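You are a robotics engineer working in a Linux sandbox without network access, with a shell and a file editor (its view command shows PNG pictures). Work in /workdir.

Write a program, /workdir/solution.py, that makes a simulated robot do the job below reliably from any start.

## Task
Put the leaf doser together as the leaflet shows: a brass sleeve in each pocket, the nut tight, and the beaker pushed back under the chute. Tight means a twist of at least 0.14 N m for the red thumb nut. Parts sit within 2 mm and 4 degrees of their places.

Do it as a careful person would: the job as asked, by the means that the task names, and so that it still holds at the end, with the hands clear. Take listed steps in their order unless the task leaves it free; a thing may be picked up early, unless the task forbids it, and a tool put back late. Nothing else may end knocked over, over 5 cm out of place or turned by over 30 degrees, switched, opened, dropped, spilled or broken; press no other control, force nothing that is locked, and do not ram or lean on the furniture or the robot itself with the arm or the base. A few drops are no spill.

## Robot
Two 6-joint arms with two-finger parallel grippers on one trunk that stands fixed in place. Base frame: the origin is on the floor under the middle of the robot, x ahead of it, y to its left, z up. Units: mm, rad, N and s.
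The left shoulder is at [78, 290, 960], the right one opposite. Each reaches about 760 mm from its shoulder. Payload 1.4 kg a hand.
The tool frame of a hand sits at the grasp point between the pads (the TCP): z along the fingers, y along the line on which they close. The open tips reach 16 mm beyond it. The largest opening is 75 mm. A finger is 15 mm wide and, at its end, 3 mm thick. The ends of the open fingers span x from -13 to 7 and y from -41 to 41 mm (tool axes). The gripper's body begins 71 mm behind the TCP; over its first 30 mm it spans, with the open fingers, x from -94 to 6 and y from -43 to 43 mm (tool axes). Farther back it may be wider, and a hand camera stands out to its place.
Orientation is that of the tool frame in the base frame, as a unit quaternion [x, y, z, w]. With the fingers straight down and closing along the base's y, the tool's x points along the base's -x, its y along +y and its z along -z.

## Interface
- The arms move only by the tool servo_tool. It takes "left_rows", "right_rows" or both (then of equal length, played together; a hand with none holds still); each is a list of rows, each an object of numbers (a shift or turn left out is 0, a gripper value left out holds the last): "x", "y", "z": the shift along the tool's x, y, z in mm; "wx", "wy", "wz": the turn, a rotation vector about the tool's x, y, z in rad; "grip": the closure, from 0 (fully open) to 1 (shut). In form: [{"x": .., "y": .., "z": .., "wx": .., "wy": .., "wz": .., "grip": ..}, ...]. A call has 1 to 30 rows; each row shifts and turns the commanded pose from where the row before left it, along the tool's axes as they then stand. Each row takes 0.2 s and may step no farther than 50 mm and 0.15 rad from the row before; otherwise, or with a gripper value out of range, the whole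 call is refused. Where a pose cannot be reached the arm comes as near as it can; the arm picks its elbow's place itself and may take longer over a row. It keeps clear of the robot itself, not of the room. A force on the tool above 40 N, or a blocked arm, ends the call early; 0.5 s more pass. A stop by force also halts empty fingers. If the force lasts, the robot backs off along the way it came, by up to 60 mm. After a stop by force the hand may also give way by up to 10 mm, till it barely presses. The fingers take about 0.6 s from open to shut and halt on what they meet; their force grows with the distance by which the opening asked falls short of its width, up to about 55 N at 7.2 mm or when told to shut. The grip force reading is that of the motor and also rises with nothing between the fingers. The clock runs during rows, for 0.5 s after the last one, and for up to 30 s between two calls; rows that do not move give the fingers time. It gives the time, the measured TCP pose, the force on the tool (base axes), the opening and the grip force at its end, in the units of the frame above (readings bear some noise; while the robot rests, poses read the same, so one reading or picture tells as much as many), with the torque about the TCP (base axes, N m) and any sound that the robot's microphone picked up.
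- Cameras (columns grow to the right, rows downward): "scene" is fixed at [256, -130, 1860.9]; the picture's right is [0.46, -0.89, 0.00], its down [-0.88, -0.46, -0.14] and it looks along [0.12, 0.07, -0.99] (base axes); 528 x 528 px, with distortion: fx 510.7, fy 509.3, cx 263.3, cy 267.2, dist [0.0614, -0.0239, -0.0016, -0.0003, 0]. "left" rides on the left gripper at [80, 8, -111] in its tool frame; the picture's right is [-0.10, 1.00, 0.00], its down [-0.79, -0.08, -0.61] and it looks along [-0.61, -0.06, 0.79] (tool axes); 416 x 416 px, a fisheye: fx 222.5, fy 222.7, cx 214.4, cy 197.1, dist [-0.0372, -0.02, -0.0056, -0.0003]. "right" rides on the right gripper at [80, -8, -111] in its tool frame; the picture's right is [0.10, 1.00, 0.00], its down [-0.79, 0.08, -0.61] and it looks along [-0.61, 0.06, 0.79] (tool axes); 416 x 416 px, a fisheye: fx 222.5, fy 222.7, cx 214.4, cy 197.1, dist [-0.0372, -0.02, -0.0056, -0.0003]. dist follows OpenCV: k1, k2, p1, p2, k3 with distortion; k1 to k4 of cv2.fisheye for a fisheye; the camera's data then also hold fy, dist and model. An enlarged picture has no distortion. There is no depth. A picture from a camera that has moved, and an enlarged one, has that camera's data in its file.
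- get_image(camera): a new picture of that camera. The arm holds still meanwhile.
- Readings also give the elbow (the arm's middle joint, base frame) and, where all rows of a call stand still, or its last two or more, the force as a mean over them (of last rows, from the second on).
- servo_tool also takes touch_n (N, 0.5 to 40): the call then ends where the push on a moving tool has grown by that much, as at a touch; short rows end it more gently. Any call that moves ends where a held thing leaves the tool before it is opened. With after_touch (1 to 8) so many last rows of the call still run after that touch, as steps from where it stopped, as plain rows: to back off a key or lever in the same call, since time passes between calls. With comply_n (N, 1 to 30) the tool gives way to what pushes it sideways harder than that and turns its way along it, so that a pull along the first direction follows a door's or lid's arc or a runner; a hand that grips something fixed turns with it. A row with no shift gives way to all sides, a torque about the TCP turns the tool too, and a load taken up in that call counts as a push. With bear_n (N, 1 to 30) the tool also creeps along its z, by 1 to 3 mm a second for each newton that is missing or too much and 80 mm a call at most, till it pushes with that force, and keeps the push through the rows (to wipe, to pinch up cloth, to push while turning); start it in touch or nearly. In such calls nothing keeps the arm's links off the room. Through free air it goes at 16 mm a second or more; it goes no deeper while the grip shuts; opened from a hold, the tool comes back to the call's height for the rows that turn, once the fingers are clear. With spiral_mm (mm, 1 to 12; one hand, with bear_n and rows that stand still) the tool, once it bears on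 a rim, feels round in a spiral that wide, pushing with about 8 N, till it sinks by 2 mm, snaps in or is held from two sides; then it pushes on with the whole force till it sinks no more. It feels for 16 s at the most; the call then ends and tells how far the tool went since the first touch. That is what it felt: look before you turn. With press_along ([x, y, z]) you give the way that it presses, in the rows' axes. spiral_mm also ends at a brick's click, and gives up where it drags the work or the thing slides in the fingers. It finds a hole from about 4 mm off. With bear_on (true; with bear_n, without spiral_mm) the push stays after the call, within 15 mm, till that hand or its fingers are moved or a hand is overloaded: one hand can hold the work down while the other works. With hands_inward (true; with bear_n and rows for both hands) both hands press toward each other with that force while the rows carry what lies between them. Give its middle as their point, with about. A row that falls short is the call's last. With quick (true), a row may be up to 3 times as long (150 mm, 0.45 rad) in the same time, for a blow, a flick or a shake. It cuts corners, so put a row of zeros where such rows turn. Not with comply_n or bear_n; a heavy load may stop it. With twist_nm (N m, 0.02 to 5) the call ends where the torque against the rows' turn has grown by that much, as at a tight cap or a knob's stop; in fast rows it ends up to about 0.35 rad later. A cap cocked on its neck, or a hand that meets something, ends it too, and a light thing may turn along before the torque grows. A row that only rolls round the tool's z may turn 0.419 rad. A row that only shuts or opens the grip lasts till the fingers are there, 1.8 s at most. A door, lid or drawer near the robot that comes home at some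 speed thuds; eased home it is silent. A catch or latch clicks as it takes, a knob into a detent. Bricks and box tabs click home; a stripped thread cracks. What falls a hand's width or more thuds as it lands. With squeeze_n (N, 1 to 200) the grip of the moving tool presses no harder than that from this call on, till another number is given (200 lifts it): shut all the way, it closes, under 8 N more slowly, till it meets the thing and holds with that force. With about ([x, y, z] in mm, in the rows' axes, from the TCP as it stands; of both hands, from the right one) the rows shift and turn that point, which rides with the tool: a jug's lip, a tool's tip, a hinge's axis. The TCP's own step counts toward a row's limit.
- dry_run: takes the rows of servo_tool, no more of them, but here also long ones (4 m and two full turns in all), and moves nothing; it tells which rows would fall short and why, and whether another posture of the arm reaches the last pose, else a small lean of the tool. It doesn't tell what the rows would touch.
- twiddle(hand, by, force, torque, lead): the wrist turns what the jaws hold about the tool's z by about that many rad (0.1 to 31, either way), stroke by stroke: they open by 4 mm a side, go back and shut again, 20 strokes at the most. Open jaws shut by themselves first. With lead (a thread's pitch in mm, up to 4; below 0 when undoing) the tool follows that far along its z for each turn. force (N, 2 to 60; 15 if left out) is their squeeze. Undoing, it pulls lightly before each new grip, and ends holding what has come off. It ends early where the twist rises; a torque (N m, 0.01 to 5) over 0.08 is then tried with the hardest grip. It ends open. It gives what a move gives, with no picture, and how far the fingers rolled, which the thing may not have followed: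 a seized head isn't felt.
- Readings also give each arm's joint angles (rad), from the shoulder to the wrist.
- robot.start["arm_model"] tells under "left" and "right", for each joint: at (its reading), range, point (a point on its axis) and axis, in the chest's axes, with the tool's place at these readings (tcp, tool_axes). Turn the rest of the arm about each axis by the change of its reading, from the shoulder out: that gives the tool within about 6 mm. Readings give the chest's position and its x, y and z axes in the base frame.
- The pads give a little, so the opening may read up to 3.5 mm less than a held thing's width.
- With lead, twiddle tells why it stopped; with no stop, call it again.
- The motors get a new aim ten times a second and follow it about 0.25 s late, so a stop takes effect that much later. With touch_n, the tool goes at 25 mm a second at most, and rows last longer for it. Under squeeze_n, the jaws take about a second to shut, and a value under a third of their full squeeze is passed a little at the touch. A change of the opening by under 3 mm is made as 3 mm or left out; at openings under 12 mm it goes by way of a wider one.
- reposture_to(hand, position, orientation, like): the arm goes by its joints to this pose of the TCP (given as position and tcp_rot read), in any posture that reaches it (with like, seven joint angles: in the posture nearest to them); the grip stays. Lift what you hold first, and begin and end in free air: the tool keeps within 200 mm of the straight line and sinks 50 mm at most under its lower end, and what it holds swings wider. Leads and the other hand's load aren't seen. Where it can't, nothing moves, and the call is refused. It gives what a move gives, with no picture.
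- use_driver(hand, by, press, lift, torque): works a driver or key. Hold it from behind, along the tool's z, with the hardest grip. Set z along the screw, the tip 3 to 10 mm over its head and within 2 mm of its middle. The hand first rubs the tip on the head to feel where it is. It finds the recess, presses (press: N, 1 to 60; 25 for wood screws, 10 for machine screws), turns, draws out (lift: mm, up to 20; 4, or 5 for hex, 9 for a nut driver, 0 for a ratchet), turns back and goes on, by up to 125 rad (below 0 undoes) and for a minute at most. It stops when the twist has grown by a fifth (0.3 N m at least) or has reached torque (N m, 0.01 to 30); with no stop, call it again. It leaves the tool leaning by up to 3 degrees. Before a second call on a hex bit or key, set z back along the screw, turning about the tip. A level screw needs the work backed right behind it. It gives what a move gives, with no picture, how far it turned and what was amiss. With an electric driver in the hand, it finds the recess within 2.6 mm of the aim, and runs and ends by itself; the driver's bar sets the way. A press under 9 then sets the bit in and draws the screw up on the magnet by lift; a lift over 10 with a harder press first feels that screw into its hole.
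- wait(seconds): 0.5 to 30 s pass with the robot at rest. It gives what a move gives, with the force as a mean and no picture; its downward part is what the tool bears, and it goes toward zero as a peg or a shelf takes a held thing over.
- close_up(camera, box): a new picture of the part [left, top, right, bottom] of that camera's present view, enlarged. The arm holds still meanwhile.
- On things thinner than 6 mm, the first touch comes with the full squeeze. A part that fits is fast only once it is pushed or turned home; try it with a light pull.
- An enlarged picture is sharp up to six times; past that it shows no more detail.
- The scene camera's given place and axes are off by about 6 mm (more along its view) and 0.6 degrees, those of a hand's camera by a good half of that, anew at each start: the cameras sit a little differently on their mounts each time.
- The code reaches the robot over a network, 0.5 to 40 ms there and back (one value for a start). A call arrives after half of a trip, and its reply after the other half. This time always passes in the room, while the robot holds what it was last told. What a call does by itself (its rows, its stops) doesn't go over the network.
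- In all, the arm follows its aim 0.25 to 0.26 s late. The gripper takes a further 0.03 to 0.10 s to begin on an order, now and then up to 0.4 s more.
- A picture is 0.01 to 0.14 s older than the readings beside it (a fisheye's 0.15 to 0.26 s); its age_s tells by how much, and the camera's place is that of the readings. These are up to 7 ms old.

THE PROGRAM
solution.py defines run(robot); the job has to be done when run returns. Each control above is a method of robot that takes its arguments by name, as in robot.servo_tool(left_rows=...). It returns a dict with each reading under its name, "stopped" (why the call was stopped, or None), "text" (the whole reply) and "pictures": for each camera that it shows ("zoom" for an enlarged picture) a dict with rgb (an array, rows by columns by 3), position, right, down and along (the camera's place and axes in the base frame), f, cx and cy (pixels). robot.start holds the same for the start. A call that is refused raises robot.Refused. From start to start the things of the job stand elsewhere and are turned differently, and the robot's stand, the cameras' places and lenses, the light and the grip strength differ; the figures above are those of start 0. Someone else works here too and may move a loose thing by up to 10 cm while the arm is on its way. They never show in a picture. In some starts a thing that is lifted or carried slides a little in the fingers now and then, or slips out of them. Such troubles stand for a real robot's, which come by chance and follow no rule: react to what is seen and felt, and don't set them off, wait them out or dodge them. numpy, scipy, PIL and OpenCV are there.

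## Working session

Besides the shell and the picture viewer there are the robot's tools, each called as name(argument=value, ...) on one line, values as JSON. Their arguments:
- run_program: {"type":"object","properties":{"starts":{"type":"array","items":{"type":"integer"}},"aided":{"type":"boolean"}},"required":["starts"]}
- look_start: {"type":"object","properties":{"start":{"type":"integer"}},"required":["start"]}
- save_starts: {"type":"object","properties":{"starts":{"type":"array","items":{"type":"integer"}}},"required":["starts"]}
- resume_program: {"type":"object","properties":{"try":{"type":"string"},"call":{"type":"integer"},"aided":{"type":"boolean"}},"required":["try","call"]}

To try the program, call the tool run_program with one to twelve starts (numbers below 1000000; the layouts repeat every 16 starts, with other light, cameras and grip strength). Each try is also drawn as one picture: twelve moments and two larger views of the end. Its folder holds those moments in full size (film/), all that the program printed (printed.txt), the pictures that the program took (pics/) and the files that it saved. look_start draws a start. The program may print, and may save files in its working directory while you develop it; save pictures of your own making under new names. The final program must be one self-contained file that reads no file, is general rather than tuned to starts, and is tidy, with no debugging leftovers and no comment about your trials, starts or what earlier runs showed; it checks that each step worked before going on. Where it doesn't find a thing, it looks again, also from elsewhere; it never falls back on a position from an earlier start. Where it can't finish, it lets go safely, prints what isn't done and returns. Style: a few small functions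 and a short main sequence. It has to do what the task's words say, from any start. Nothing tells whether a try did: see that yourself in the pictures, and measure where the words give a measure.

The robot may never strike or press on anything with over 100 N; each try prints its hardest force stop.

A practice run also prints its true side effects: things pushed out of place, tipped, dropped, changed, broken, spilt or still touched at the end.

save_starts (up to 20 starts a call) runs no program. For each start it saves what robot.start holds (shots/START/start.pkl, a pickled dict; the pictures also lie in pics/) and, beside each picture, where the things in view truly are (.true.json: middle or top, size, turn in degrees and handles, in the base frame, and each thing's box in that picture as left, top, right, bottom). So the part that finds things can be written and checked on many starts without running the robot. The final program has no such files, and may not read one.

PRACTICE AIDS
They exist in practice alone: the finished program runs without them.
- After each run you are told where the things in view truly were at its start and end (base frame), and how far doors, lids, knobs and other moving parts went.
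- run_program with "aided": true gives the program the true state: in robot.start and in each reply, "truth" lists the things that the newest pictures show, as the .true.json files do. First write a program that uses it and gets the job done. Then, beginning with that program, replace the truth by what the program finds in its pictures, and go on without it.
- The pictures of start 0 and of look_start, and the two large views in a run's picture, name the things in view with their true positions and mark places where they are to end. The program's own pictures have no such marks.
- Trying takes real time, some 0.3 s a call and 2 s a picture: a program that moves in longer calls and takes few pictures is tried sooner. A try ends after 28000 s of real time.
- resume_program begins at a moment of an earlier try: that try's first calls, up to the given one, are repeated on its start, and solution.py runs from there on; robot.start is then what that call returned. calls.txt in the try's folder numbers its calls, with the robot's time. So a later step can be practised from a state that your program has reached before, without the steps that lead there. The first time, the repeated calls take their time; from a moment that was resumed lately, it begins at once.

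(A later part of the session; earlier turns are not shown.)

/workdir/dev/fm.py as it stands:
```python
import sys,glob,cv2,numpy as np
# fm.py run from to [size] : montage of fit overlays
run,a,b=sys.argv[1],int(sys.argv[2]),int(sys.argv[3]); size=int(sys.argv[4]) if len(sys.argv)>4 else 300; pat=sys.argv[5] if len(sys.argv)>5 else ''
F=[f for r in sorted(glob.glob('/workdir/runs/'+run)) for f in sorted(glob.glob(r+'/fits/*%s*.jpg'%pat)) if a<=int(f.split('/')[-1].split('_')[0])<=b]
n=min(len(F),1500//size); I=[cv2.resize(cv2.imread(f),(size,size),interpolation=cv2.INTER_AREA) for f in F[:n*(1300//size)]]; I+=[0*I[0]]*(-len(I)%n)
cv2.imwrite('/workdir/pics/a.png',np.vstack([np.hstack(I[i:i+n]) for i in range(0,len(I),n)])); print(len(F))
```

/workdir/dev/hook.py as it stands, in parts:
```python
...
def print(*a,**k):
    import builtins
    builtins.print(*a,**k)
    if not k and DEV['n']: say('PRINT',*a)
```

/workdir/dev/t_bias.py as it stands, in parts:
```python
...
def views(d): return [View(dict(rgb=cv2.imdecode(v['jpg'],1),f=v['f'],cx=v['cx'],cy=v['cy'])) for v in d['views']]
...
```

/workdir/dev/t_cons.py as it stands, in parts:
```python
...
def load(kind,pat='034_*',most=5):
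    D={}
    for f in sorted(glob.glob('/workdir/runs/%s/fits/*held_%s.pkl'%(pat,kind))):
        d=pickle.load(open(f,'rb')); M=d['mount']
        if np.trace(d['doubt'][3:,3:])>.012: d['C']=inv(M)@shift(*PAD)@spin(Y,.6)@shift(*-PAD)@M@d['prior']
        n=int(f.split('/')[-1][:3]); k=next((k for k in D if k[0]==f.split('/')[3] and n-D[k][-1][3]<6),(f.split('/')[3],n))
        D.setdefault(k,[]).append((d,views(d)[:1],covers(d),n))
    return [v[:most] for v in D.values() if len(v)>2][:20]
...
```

View /workdir/pics/a.png

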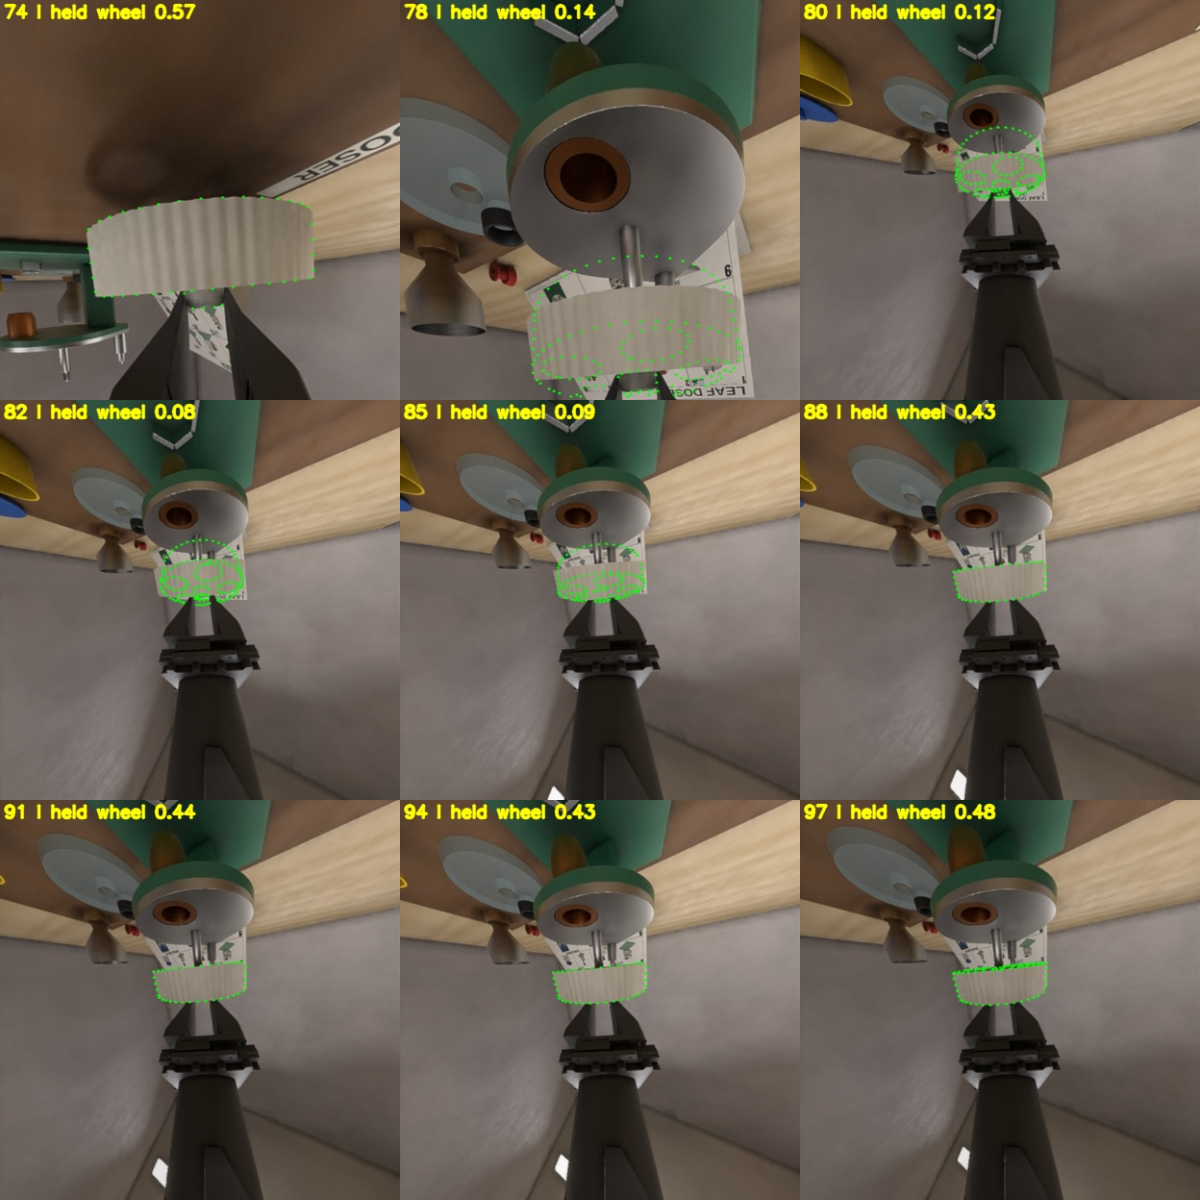

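```bash
cd /workdir; export OMP_NUM_THREADS=1; cat > dev/t_fov.py <<'E'
__name__='x'; exec(open('/workdir/dev/t_bias.py').read())
from collections import defaultdict
F=defaultdict(list)
for f in glob.glob('/workdir/runs/039_*/fits/*_[lr]_*.pkl'):
    d=pickle.load(open(f,'rb')); F[f.split('/')[-1][10:-4]].append(d['views'][0]['f'])
for k,v in sorted(F.items()): print(k,len(v),np.percentile(v,[0,10,50,90]).round())
run='/workdir/runs/039_start154/'; lens=pickle.load(open(run+'start.pkl','rb'))['pictures']['left']; log=pickle.load(open(run+'log.pkl','rb'))
K=np.array([[lens['f'],0,lens['cx']],[0,lens['fy'],lens['cy']],[0,0,1.]]); print(K[:2].ravel())
for n in (69,74,80,82,113,127):
    d=pickle.load(open(sorted(glob.glob(run+'fits/%03d_*.pkl'%n))[0],'rb')); v=views(d)[0]; l,t,r,b=box=log[n-1][2]['box']
    u=cv2.fisheye.undistortPoints(np.array([[(l,t),(r,t),(l,b),(r,b)]],float),K,np.array(lens['dist'],float))[0]
    print(n,box,v.size,'view',-v.centre/v.f,(v.size-v.centre)/v.f,'corners',u.ravel())
E
python3 dev/t_fov.py; python3 dev/fm.py 039_start138 278 482 400 'update' 2>&1 | tail -1
```

```text
beaker 39 [314. 339. 536. 711.]
chute 23 [ 327.  368.  747. 1022.]
cover 212 [ 97. 160. 307. 334.]
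fingers 20 [527. 528. 532. 536.]
held_beaker 36 [544. 573. 710. 803.]
held_chute 41 [453. 476. 608. 893.]
held_cover 43 [ 97.  97. 149. 157.]
held_hopper 41 [163. 167. 172. 296.]
held_lid 36 [434. 458. 484. 503.]
held_nut 40 [ 97. 731. 855. 959.]
held_sleeve 211 [  97.  543.  616. 1005.]
held_wheel 50 [ 97.  97. 217. 269.]
hopper 58 [131. 141. 293. 498.]
lid 18 [131. 135. 289. 411.]
nut 182 [139. 285. 315. 388.]
sleeve 112 [282. 333. 783. 957.]
stand 296 [ 97.  97. 261. 630.]
stand_ 102 [ 97. 159. 322. 462.]
wheel 228 [ 97. 136. 465. 701.]
[222.5   0.  214.4   0.  222.7 197.1]
69 [106, 0, 321, 215] [416 416] view [-0.96 -1.78] [0.94 0.12] corners [-0.96 -1.75  0.93 -1.73 -0.54  0.09  0.53  0.09]
74 [99, 25, 329, 254] [416 416] view [-0.85 -1.34] [0.84 0.36] corners [-0.85 -1.27  0.84 -1.27 -0.6   0.29  0.59  0.29]
80 [101, 0, 328, 227] [416 416] view [-2.14 -2.14] [2.15 2.15] corners [-1.04 -1.81  1.04 -1.81 -0.57  0.15  0.57  0.15]
82 [97, 0, 329, 231] [416 416] view [-2.14 -2.14] [2.15 2.15] corners [-1.11 -1.86  1.06 -1.82 -0.6   0.17  0.58  0.17]
113 [59, 0, 359, 300] [416 416] view [-2.14 -2.14] [2.15 2.15] corners [-1000000.   -1000000.          1.96       -2.67       -1.          0.66        0.89        0.63]
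127 [127, 41, 297, 212] [416 416] view [-0.38 -0.66] [0.38 0.11] corners [-0.54 -0.96  0.5  -0.95 -0.42  0.07  0.39  0.07]
25
```

View /workdir/pics/a.png

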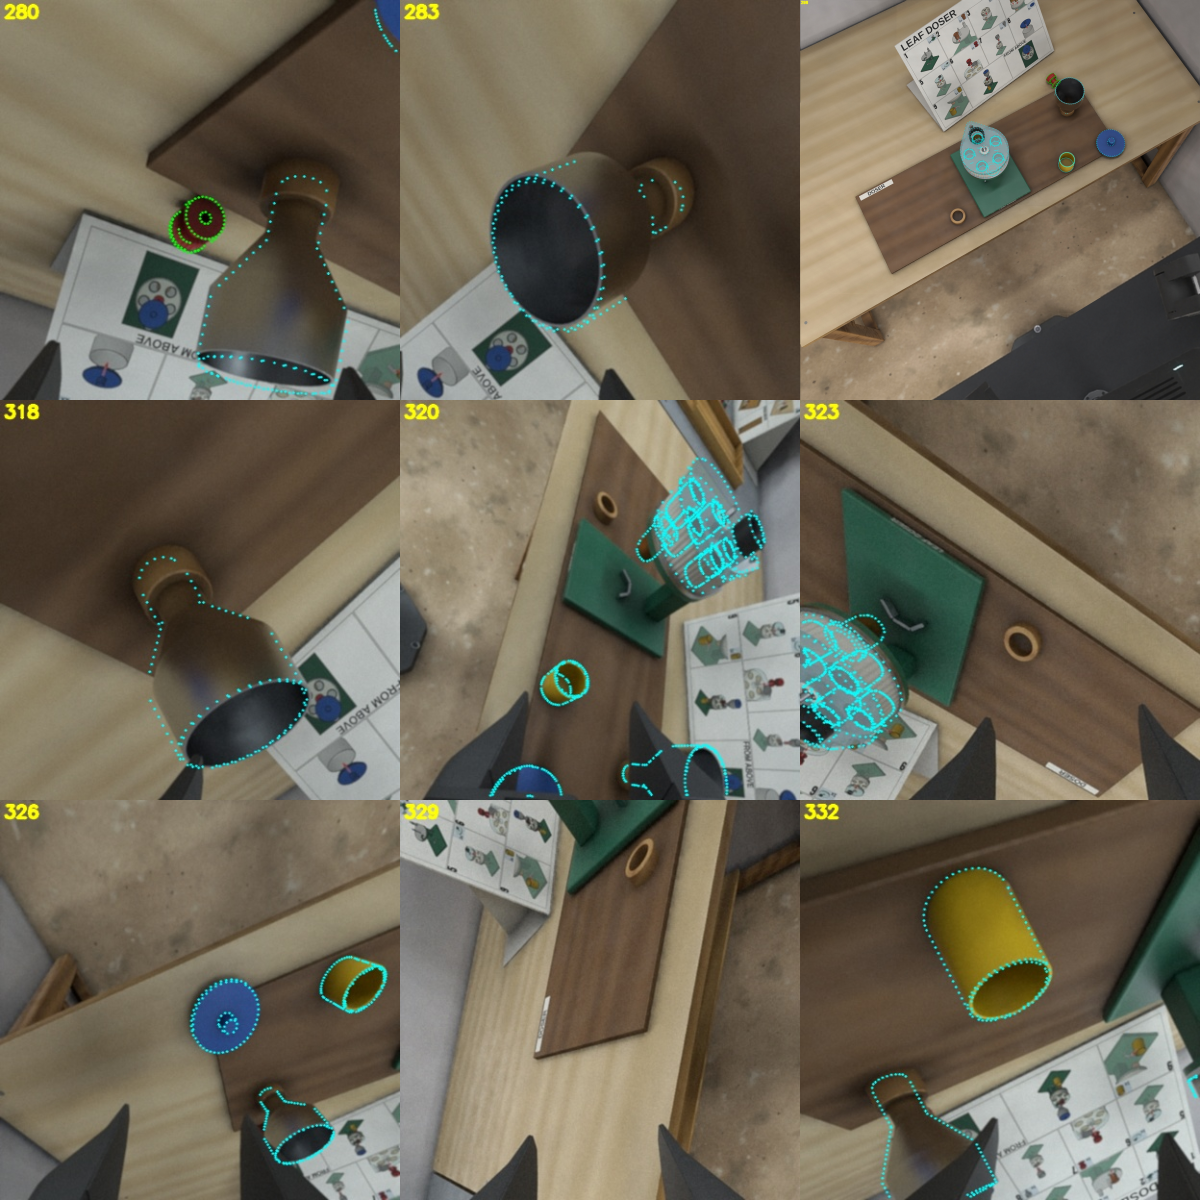

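```bash
cd /workdir; ls; ls src dev; wc -l src/*.py; cat dev/build.sh
```

```text
dev
pics
runs
shots
show.py
solution.py
src
start0
dev:
__pycache__
ag.py
aimerr.py
base.py
body.py
body2.py
build.sh
cal1.pkl
cal1.py
cal2.py
cal3.py
cfg.txt
dims.py
dims2.py
dims3.py
dims4.py
dims5.py
dv.py
ed.py
feas.py
final_036.py
fing.py
fing2.py
fl.py
fm.py
fr1.py
hook.py
kin.py
kin_sim.py
lag.pkl
lag.py
lagfit.py
lay.py
los.py
mont.py
near.py
prof.py
reg.pkl
replay0.py
shapes.py
slips.py
sol.py
src_033
src_036
sv.py
sv2.py
sv3.py
sv4.py
t1.py
t2.py
t3.py
t4.py
t5.py
t6.py
t7.py
t8.py
t9.py
t_bench.py
t_bias.py
t_cons.py
t_dims.py
t_dims2.py
t_dims3.py
t_dims4.py
t_dims5.py
t_env.py
t_env2.py
t_flip.py
t_fov.py
t_held.py
t_nuth.py
t_park.py
t_slide.py
t_stack.py
t_stack2.py
t_stack3.py
t_upd.py
t_why.py
tr.py
tx.py
vis.py
x_body.py
x_cal.py
x_job.py
x_job_hand.py
x_nut.py
x_nut2.py
x_pinch.py
x_rep.py
x_survey.py
x_sync.py

src:
a_geometry.py
b_shapes.py
c_vision.py
d_world.py
e_arm.py
f_plan.py
g_cell.py
h_job.py
i_main.py
  127 src/a_geometry.py
  244 src/b_shapes.py
  181 src/c_vision.py
  233 src/d_world.py
  252 src/e_arm.py
  135 src/f_plan.py
  153 src/g_cell.py
  243 src/h_job.py
   85 src/i_main.py
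 1653 total
#!/bin/bash
# usage: build.sh [extra dev file]  -> solution.py ; always also dev/sol.py
cd /workdir
python3 - "$@" <<'P'
import glob,sys
src='\n\n\n'.join(open(f).read().strip('\n') for f in sorted(glob.glob('src/[a-z]_*.py')))+'\n'
open('dev/sol.py','w').write(src)
if len(sys.argv)>1:
    open('solution.py','w').write(src+''.join('\n\n'+open(f).read() for f in sys.argv[1:] if f!='final'))
P
```

```bash
cd /workdir; cat src/a_*.py src/b_*.py
```

```text
"""Puts the leaf doser together.

Things are found by fitting their outlines to pictures, grasps are planned
against a model of the bench, and the hand cameras guide every fit.
Lengths are in mm, angles in rad, poses are 4 x 4 matrices in the base frame.
"""
from contextlib import contextmanager, suppress
from functools import cached_property
from itertools import product

import cv2
import numpy as np
from numpy.linalg import inv, norm
from scipy.spatial import ConvexHull
from scipy.spatial.transform import Rotation

X, Y, Z = 0, 1, 2
TURN = 2 * np.pi


class Trouble(Exception):
    """A step did not work, but may at another try."""


class Hopeless(Exception):
    """Another try would not help."""


# ---------------------------------------------------------------- geometry

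def shift(x=0, y=0, z=0):
    T = np.tile(np.eye(4), np.broadcast(x, y, z).shape + (1, 1))
    T[..., X, 3], T[..., Y, 3], T[..., Z, 3] = x, y, z
    return T


def spin(axis, angle):
    i, j = (axis + 1) % 3, (axis + 2) % 3
    T = np.tile(np.eye(4), np.shape(angle) + (1, 1))
    T[..., i, i] = T[..., j, j] = np.cos(angle)
    T[..., i, j], T[..., j, i] = -np.sin(angle), np.sin(angle)
    return T


def step(six):
    """The pose made of a shift and a rotation vector."""
    T = shift(*six[:3])
    T[:3, :3] = Rotation.from_rotvec(six[3:]).as_matrix()
    return T


def between(A, B):
    """The step from pose A to pose B, in the axes of A."""
    T = inv(A) @ B
    return np.r_[T[:3, 3], Rotation.from_matrix(T[:3, :3]).as_rotvec()]


def carry(T, points):
    return np.atleast_2d(points) @ np.swapaxes(T[..., :3, :3], -1, -2) + T[..., None, :3, 3]


def angles(count):
    return np.arange(count) * TURN / count


def tilt(T):
    return np.arccos(np.clip(T[Z, Z], -1, 1))


def swing(a, b):
    """The smallest rotation that turns direction a into direction b."""
    axis = np.cross(a, b)
    return step(np.r_[0, 0, 0, axis * np.arctan2(norm(axis), np.dot(a, b)) / (norm(axis) + 1e-12)])


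def spread(*sigmas):
    return np.diag(np.square(sigmas, dtype=float))


# -------------------------------------------------------------- kinematics

SIDES = {'left': 1, 'right': -1}
LIMITS = np.array([[-2.58, -1.535, 0.4, -1.535, -1.535, -2.059], [2.58, 2.059, 3.054, 1.535, 1.535, 2.059]])
AXES = (Z, Y, Y, Y, Z, X)
UPPER, FORE, CRANK, WRIST = 264., 245., 60., 74.1
TOOL = spin(Y, TURN / 4) @ shift(44, 0, 166.3)


def links(side, q):
    """The frames of the six joints and of the tool."""
    offsets = (shift(60, 300 * side, 960), shift(20), shift(z=UPPER) @ spin(Y, -TURN / 4),
               shift(FORE, 0, CRANK), shift(WRIST), np.eye(4))
    frames = [np.eye(4)]
    for offset, axis, angle in zip(offsets, AXES, np.moveaxis(q, -1, 0)):
        frames.append(frames[-1] @ offset @ spin(axis, angle))
    return frames[1:] + [frames[-1] @ TOOL]


def solve(side, T):
    """The joint angles for tool poses; NaN where the arm is too short."""
    W = shift(-60, -300 * side, -960) @ T @ inv(TOOL)
    q0 = np.arctan2(W[..., Y, 3], W[..., X, 3])
    W = spin(Z, -q0) @ W
    bend = np.arctan2(-W[..., Z, X], W[..., X, X])
    out, up = W[..., X, 3] - 20 - WRIST * np.cos(bend), W[..., Z, 3] + WRIST * np.sin(bend)
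    fore = np.hypot(FORE, CRANK)
    cosine = (out ** 2 + up ** 2 - UPPER ** 2 - fore ** 2) / (2 * UPPER * fore)
    elbow = np.arccos(np.where(abs(cosine) < 1, cosine, np.nan))
    q1 = np.arctan2(out, up) - np.arctan2(fore * np.sin(elbow), UPPER + fore * cosine)
    q2 = elbow + np.arctan2(CRANK, FORE)
    return np.stack([q0, q1, q2, bend - q1 - q2 + TURN / 4, np.arcsin(np.clip(W[..., Y, X], -1, 1)),
                     np.arctan2(-W[..., Y, Z], W[..., Y, Y])], -1)


def slack(q):
    """How far the joints are from their limits; the elbow's way to a straight arm counts little."""
    return np.nan_to_num(np.minimum((q - LIMITS[0]) / (1, 1, 3, 1, 1, 1), LIMITS[1] - q), nan=-1).min(-1)


def weight_torques(side, q):
    """About what the arm's own weight puts on each joint, in N m."""
    frames = links(side, q)
    at = [frame[..., :3, 3] for frame in frames]
    masses = ((1, 1.3, (at[1] + at[2]) / 2), (2, 1.0, (at[2] + at[3]) / 2), (3, 0.45, (at[3] + at[4]) / 2),
              (5, 1.0, (at[4] + at[6]) / 2))
    return np.stack([sum(mass * (np.cross(centre - at[j], (0, 0, -9.81e-3)) * frames[j][..., :3, axis]).sum(-1)
                         for link, mass, centre in masses if link >= j) for j, axis in enumerate(AXES)], -1)
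# ------------------------------------------------------------------ shapes

class Shape:
    """A rigid thing of turned walls and convex blocks: what shows of it, what it hides, how near it is."""

    def __init__(self, spacing=1.5):
        self.spacing = spacing
        self.points, self.tangents, self.skin = np.zeros((0, 3)), np.zeros((0, 3)), np.zeros((0, 3))
        self.walls, self.holes, self.blocks, self.solids = [], [], [], []

    @cached_property
    def middle(self):
        return (self.points.min(0) + self.points.max(0)) / 2

    @cached_property
    def radius(self):
        return norm(self.points - self.middle, axis=1).max()

    def curve(self, points, tangents):
        self.points, self.tangents = np.vstack([self.points, points]), np.vstack([self.tangents, tangents])
        return self

    def ring(self, r, z, at=(0, 0), arc=(0, TURN)):
        a = np.linspace(*arc, int(r * (arc[1] - arc[0]) / self.spacing) + 6, endpoint=False)
        return self.curve(np.c_[at[X] + r * np.cos(a), at[Y] + r * np.sin(a), 0 * a + z],
                          np.c_[-np.sin(a), np.cos(a), 0 * a])

    def line(self, *corners):
        for a, b in zip(corners, corners[1:]):
            self.curve(*self.straight(np.array(a, float), np.array(b, float)))
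        return self

    def straight(self, a, b):
        count = int(norm(b - a) / self.spacing) + 1
        return a + np.outer((np.arange(count) + .5) / count, b - a), np.tile((b - a) / norm(b - a), (count, 1))

    def wall(self, a, b, at=(0, 0)):
        """The surface of revolution between two (r, z) corners, with points strewn over it."""
        k = np.arange(int((a[0] + b[0]) * norm(np.subtract(a, b)) / (8 * self.spacing ** 2)))
        r, z = (a + np.outer((k + .5) / max(len(k), 1), np.subtract(b, a))).T
        self.skin = np.vstack([self.skin, np.c_[at[X] + r * np.cos(2.4 * k), at[Y] + r * np.sin(2.4 * k), z]])
        self.walls += [(*at, *a, *b)] if a[0] or b[0] else []

    def lathe(self, profile, at=(0, 0), smooth=()):
        """A turned body from its closed (r, z) profile; the corners listed as smooth show no edge."""
        for a, b in zip(profile, profile[1:] + profile[:1]):
            self.wall(a, b, at)
        for i, (r, z) in enumerate(profile):
            if r and i not in smooth:
                self.ring(r, z, at)
        return self.solid(profile, at)

    def solid(self, profile, at=(0, 0)):
        corners = np.array(profile + [(-r, z) for r, z in profile[::-1]])
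        low, size = corners[:, 1].min(), np.ptp(corners, axis=0) + 20
        inside = np.zeros((int(size[1] * 2), int(size[0] * 2)), np.uint8)
        for half in np.split(corners, 2):
            cv2.fillPoly(inside, [np.round((half + (size[0] // 2, 10 - low)) * 2).astype(np.int32)], 1)
        depth, gap = (cv2.distanceTransform(mask, cv2.DIST_L2, 0) / 2 for mask in (inside, 1 - inside))
        self.solids.append((np.array([*at, low - 10]), (gap - depth)[:, int(size[0] // 2) * 2:]))
        return self

    def bore(self, profile, at):
        self.holes.append((*at, *profile[-1]))
        self.holes.append((*at, *profile[0]))
        self.walls += [(*at, *a, *b) for a, b in zip(profile, profile[1:])]
        for r, z in profile:
            self.ring(r, z, at)
        return self

    def block(self, corners):
        self.blocks.append(np.unique(ConvexHull(corners).equations.round(6), axis=0))
        return self

    def box(self, xs, ys, zs, T=np.eye(4), posts=False):
        outline = [(xs[0], ys[0]), (xs[1], ys[0]), (xs[1], ys[1]), (xs[0], ys[1]), (xs[0], ys[0])]
        low, high = (carry(T, [(*corner, z) for corner in outline]) for z in zs)
        for corners in list(zip(low, high))[:4] if posts else [high]:
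            self.line(*corners)
        return self.block(np.vstack([low, high]))

    def plate(self, r, zs):
        """A disc drawn out to an ear, with edges at the given heights."""
        a = np.arccos((r - 14) / PIN)
        c, s = np.cos(a), np.sin(a)
        for z in zs:
            self.ring(r, z, arc=(a, TURN - a)).ring(14, z, (PIN, 0), (-a, a))
            for side in (1, -1):
                self.line((r * c, side * r * s, z), (PIN + 14 * c, side * 14 * s, z))
        low, high = zs[0], zs[-1]
        self.lathe([(0, low), (r, low), (r, high), (0, high)], smooth=(1, 2))
        ear = ((r - 8, 30), (PIN + 14 * c, 14 * s), (PIN + 14, 4))
        return self.block([(x, side * y, z) for x, y in ear for side in (1, -1) for z in (low, high)])

    def edges(self, eye):
        """Points and tangents of the edges and of the silhouette as seen from the eye."""
        found = [(self.points, self.tangents)]
        for x, y, r0, z0, r1, z1 in self.walls:
            if abs(z1 - z0) > 1.4:
                cosine = (r0 + (r1 - r0) * (eye[Z] - z0) / (z1 - z0)) / (np.hypot(eye[X] - x, eye[Y] - y) + 1e-9)
                for a in (np.arccos(cosine), -np.arccos(cosine)) if abs(cosine) < 1 else ():
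                    a += np.arctan2(eye[Y] - y, eye[X] - x)
                    found.append(self.straight(*(np.array([x + r * np.cos(a), y + r * np.sin(a), z])
                                                 for r, z in ((r0, z0), (r1, z1)))))
        return (np.vstack(column) for column in zip(*found))

    @np.errstate(all='ignore')
    def hides(self, points, eye):
        rays = (eye - points) / norm(eye - points, axis=1, keepdims=True)
        hidden = np.zeros(len(points), bool)
        for x, y, r0, z0, r1, z1 in self.walls:
            flat = points[:, :2] - (x, y)
            if z0 == z1:
                t = (z0 - points[:, Z]) / rays[:, Z]
                hit = flat + t[:, None] * rays[:, :2]
                r = np.hypot(*hit.T)
                face = (t > 0.3) & (r > min(r0, r1)) & (r < max(r0, r1))
                for hx, hy, hr, hz in self.holes:
                    face &= hz != z0 or np.hypot(*(hit + (x - hx, y - hy)).T) > hr
                hidden |= face
                continue
            slope = (r1 - r0) / (z1 - z0)
            r, rate = r0 + slope * (points[:, Z] - z0), slope * rays[:, Z]
            a, b = (rays[:, :2] ** 2).sum(1) - rate ** 2, (flat * rays[:, :2]).sum(1) - r * rate
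            root = np.sqrt(b * b - a * ((flat ** 2).sum(1) - r * r))
            for t in ((root - b) / a, (-root - b) / a):
                z = points[:, Z] + t * rays[:, Z]
                hidden |= (t > 0.3) & (z > min(z0, z1)) & (z < max(z0, z1))
        for planes in self.blocks:
            rate = rays @ planes[:, :3].T + 1e-12
            t = -(points @ planes[:, :3].T + planes[:, 3]) / rate
            hidden |= np.where(rate > 0, t, 1e9).min(1) > np.where(rate < 0, t, 0).max(1).clip(0) + 0.3
        return hidden

    def distance(self, points):
        nearest = np.full(points.shape[:-1], 1e3)
        for origin, grid in self.solids:
            r, z = np.hypot(points[..., X] - origin[X], points[..., Y] - origin[Y]), points[..., Z] - origin[Z]
            i, j = (2 * z).round().clip(0, len(grid) - 1), (2 * r).round().clip(0, grid.shape[1] - 1)
            beyond = np.hypot(z - i / 2, r - j / 2)
            nearest = np.minimum(nearest, grid[i.astype(int), j.astype(int)] + (beyond - 0.4).clip(0) * 0.9)
        for planes in self.blocks:
            nearest = np.minimum(nearest, (points @ planes[:, :3].T + planes[:, 3]).max(-1))
        return nearest


# Measures of the doser, from the point where its spindle's axis meets the board.
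PIN, PITCH_CIRCLE, BASE_TOP, DECK_TOP, BOARD, BOARD_TOP = 73, 40, 14, 112, 10, 740
BASE_X, BASE_Y, BOARD_X, BOARD_Y = (-114.8, 89.8), (-74.8, 74.8), (-123, 117.5), (-360, 360)
TABLE_X, TABLE_Y = (-172.5, 620), (-670, 630)
POCKETS = spin(Z, angles(5)) @ shift(PITCH_CIRCLE)
FINGER = np.array([(6.6, 14.7, -29.5), (6.3, 7.7, -12), (5.6, 3.1, 15.7), (5.6, 0, 15.7), (-5, 0, 14.3),
                   (-18.3, 0.2, 0.5), (-48.9, 2.15, -34.5), (6.9, 1.7, -29.5), (7, 30, -65), (7, 3, -65), (-65, 3, -65)])


def make_stand():
    stand = Shape(2).plate(63, (100, 107, DECK_TOP))
    stand.bore([(18.6, DECK_TOP), (18.6, 107), (14.8, 107), (14.8, 100)], (-PITCH_CIRCLE, 0))
    stand.lathe([(0, DECK_TOP), (6, DECK_TOP), (6, 153.5), (4.7, 155), (3.8, 155), (3.8, 165.5), (2.9, 167), (0, 167)],
                smooth=(2, 4, 5))
    stand.lathe([(0, DECK_TOP), (9, DECK_TOP), (9, 142.4), (5, 142.4), (5, 155), (2, 160), (0, 160)], (PIN, 0), (4,))
    stand.box(BASE_X, BASE_Y, (0, BASE_TOP - 2.2)).box((30.4, 65.6), (-17, 17), (BASE_TOP, 100), posts=True)
    for a in (-.87, 0, .87):
        stand.box((22.5, 26.5), (-10.5, 10.5), (BASE_TOP, 23.5), shift(-PITCH_CIRCLE) @ spin(Z, a))
    return stand


def make_rings():
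    rings = Shape(2).lathe([(14.7, 0), (20.6, 0), (20.6, 16), (14.7, 16)], (-77.5, 135))
    return rings.lathe([(15.7, 0), (21.6, 0), (21.6, 20), (15.7, 20)], (47.5, -290))


def make_wheel():
    wheel = Shape().lathe([(6.45, 0), (59.7, 0), (59.7, 30), (12, 30), (12, 41), (11, 42), (6.45, 42)], smooth=(4,))
    for pocket in POCKETS:
        wheel.bore([(15.45, 30), (15.45, 0)], pocket[:2, 3])
    return wheel


def make_cover():
    cover = Shape().plate(62.4, (0, 12)).bore([(12.4, 12), (12.4, 0)], (0, 0)).bore([(5.6, 12), (5.6, 0)], (PIN, 0))
    return cover.lathe([(16.5, 12), (20, 12), (20, 28), (16.5, 28)], (PITCH_CIRCLE, 0))


def make_leaflet():
    return Shape(6).box((-206, 206), (0, 304), (-3, 0), spin(Z, -TURN / 4) @ spin(X, 1.05)).block(
        [(x, y, z) for x, z in ((4, 0), (190, 0), (150, 255)) for y in (-206, 206)])


def make_fingers(gap):
    fingers = Shape(1)
    for side in (1, -1):
        corners = (FINGER + (0, gap / 2, 0)) * (1, side, 1)
        fingers.line(*corners[:7]).block(corners[1:8]).block(corners[[0, 1, 6, 7, 8, 9, 10]])
    return fingers


def make_hand(side):
    """Spheres round hand and camera, margins included: x, y, z, radius, and the shift in y for each mm of gap."""
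    finger = Shape(7).line(*FINGER[[8, 0, 1, 2, 4, 5]], (-94, 3, -71)).line(*FINGER[[3, 7, 9]]).line(*FINGER[[0, 6]]).points
    spheres = [(x, way * y, z, 1 + max(0, -z / 15), way / 2) for x, y, z in [*finger, *FINGER] for way in (1, -1)]
    spheres += [(x, y, z, 13, 0) for x in (-86, -58, -30, -2) for y in (-35, 0, 35) for z in (-79, -95)]
    spheres += [(-44, 0, z, 40, 0) for z in (-115, -140, -166)] + [(x, 0, -135, 18, 0) for x in (5, 30, 55)]
    return np.array(spheres + [(89, 8 * side, -123, 29, 0)])


def make_body():
    """The room that the robot keeps free round its trunk and shoulders."""
    body = Shape(50).box((-200, 157), (-520, 520), (0, 852)).box((-200, 80), (-130, 130), (850, 1500))
    for side in SIDES.values():
        body.solid([(0, 850), (70, 850), (70, 1015), (0, 1015)], (60, 300 * side))
    return body


def union(*shapes):
    whole = Shape(shapes[0].spacing)
    for shape in shapes:
        whole.curve(shape.points, shape.tangents)
        whole.walls, whole.holes = whole.walls + shape.walls, whole.holes + shape.holes
        whole.blocks, whole.solids = whole.blocks + shape.blocks, whole.solids + shape.solids
    return whole


SHAPES = {
    'stand': make_stand(),
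    'board': Shape(6).box(BOARD_X, BOARD_Y, (-BOARD, 0)),
    'rings': make_rings(),
    'table': Shape(20).box(TABLE_X, TABLE_Y, (-BOARD - 30, -BOARD)),
    'wall': Shape(50).box((-600, 900), (-750, -655), (-100, 900), posts=True),
    'leaflet': make_leaflet(),
    'chute': Shape(1).lathe([(9.3, 0), (11.3, 0), (14.2, 8), (14.2, 34), (18, 34), (18, 39), (12.3, 39), (12.3, 8)],
                            smooth=(2, 7)),
    'wheel': make_wheel(),
    'sleeve': Shape(1).lathe([(12.3, 0), (14, 0), (14.9, 2.5), (14.9, 27.5), (14, 30), (12.3, 30)], smooth=(2, 3)),
    'cover': make_cover(),
    'nut': Shape(1).lathe([(4, 0), (15, 0), (15, 3), (9, 3), (9, 18), (14.2, 18), (15.2, 19), (15.2, 31), (14.2, 32),
                           (4, 32)], smooth=(6, 7)),
    'hopper': Shape(2).lathe([(12.5, 0), (13.7, 0), (15, 3), (15, 36), (40, 75), (40, 115), (38.6, 115), (38.6, 75.5),
                              (12.5, 36.5)], smooth=(2, 3, 4, 7, 8)),
    'lid': Shape().lathe([(0, 0), (34.4, 0), (36.7, 2.5), (36.7, 7.1), (41, 7.1), (41, 9.5), (40, 10.7), (9, 10.7),
                          (9, 26.2), (7.7, 28), (0, 28)], smooth=(2, 5, 8)),
    'beaker': Shape(1).lathe([(0, 0), (21.5, 0), (21.5, 42), (19.9, 42), (19.9, 2), (0, 2)]),
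}
SHAPES['stand and board'] = union(SHAPES['stand'], SHAPES['board'], SHAPES['rings'])
```

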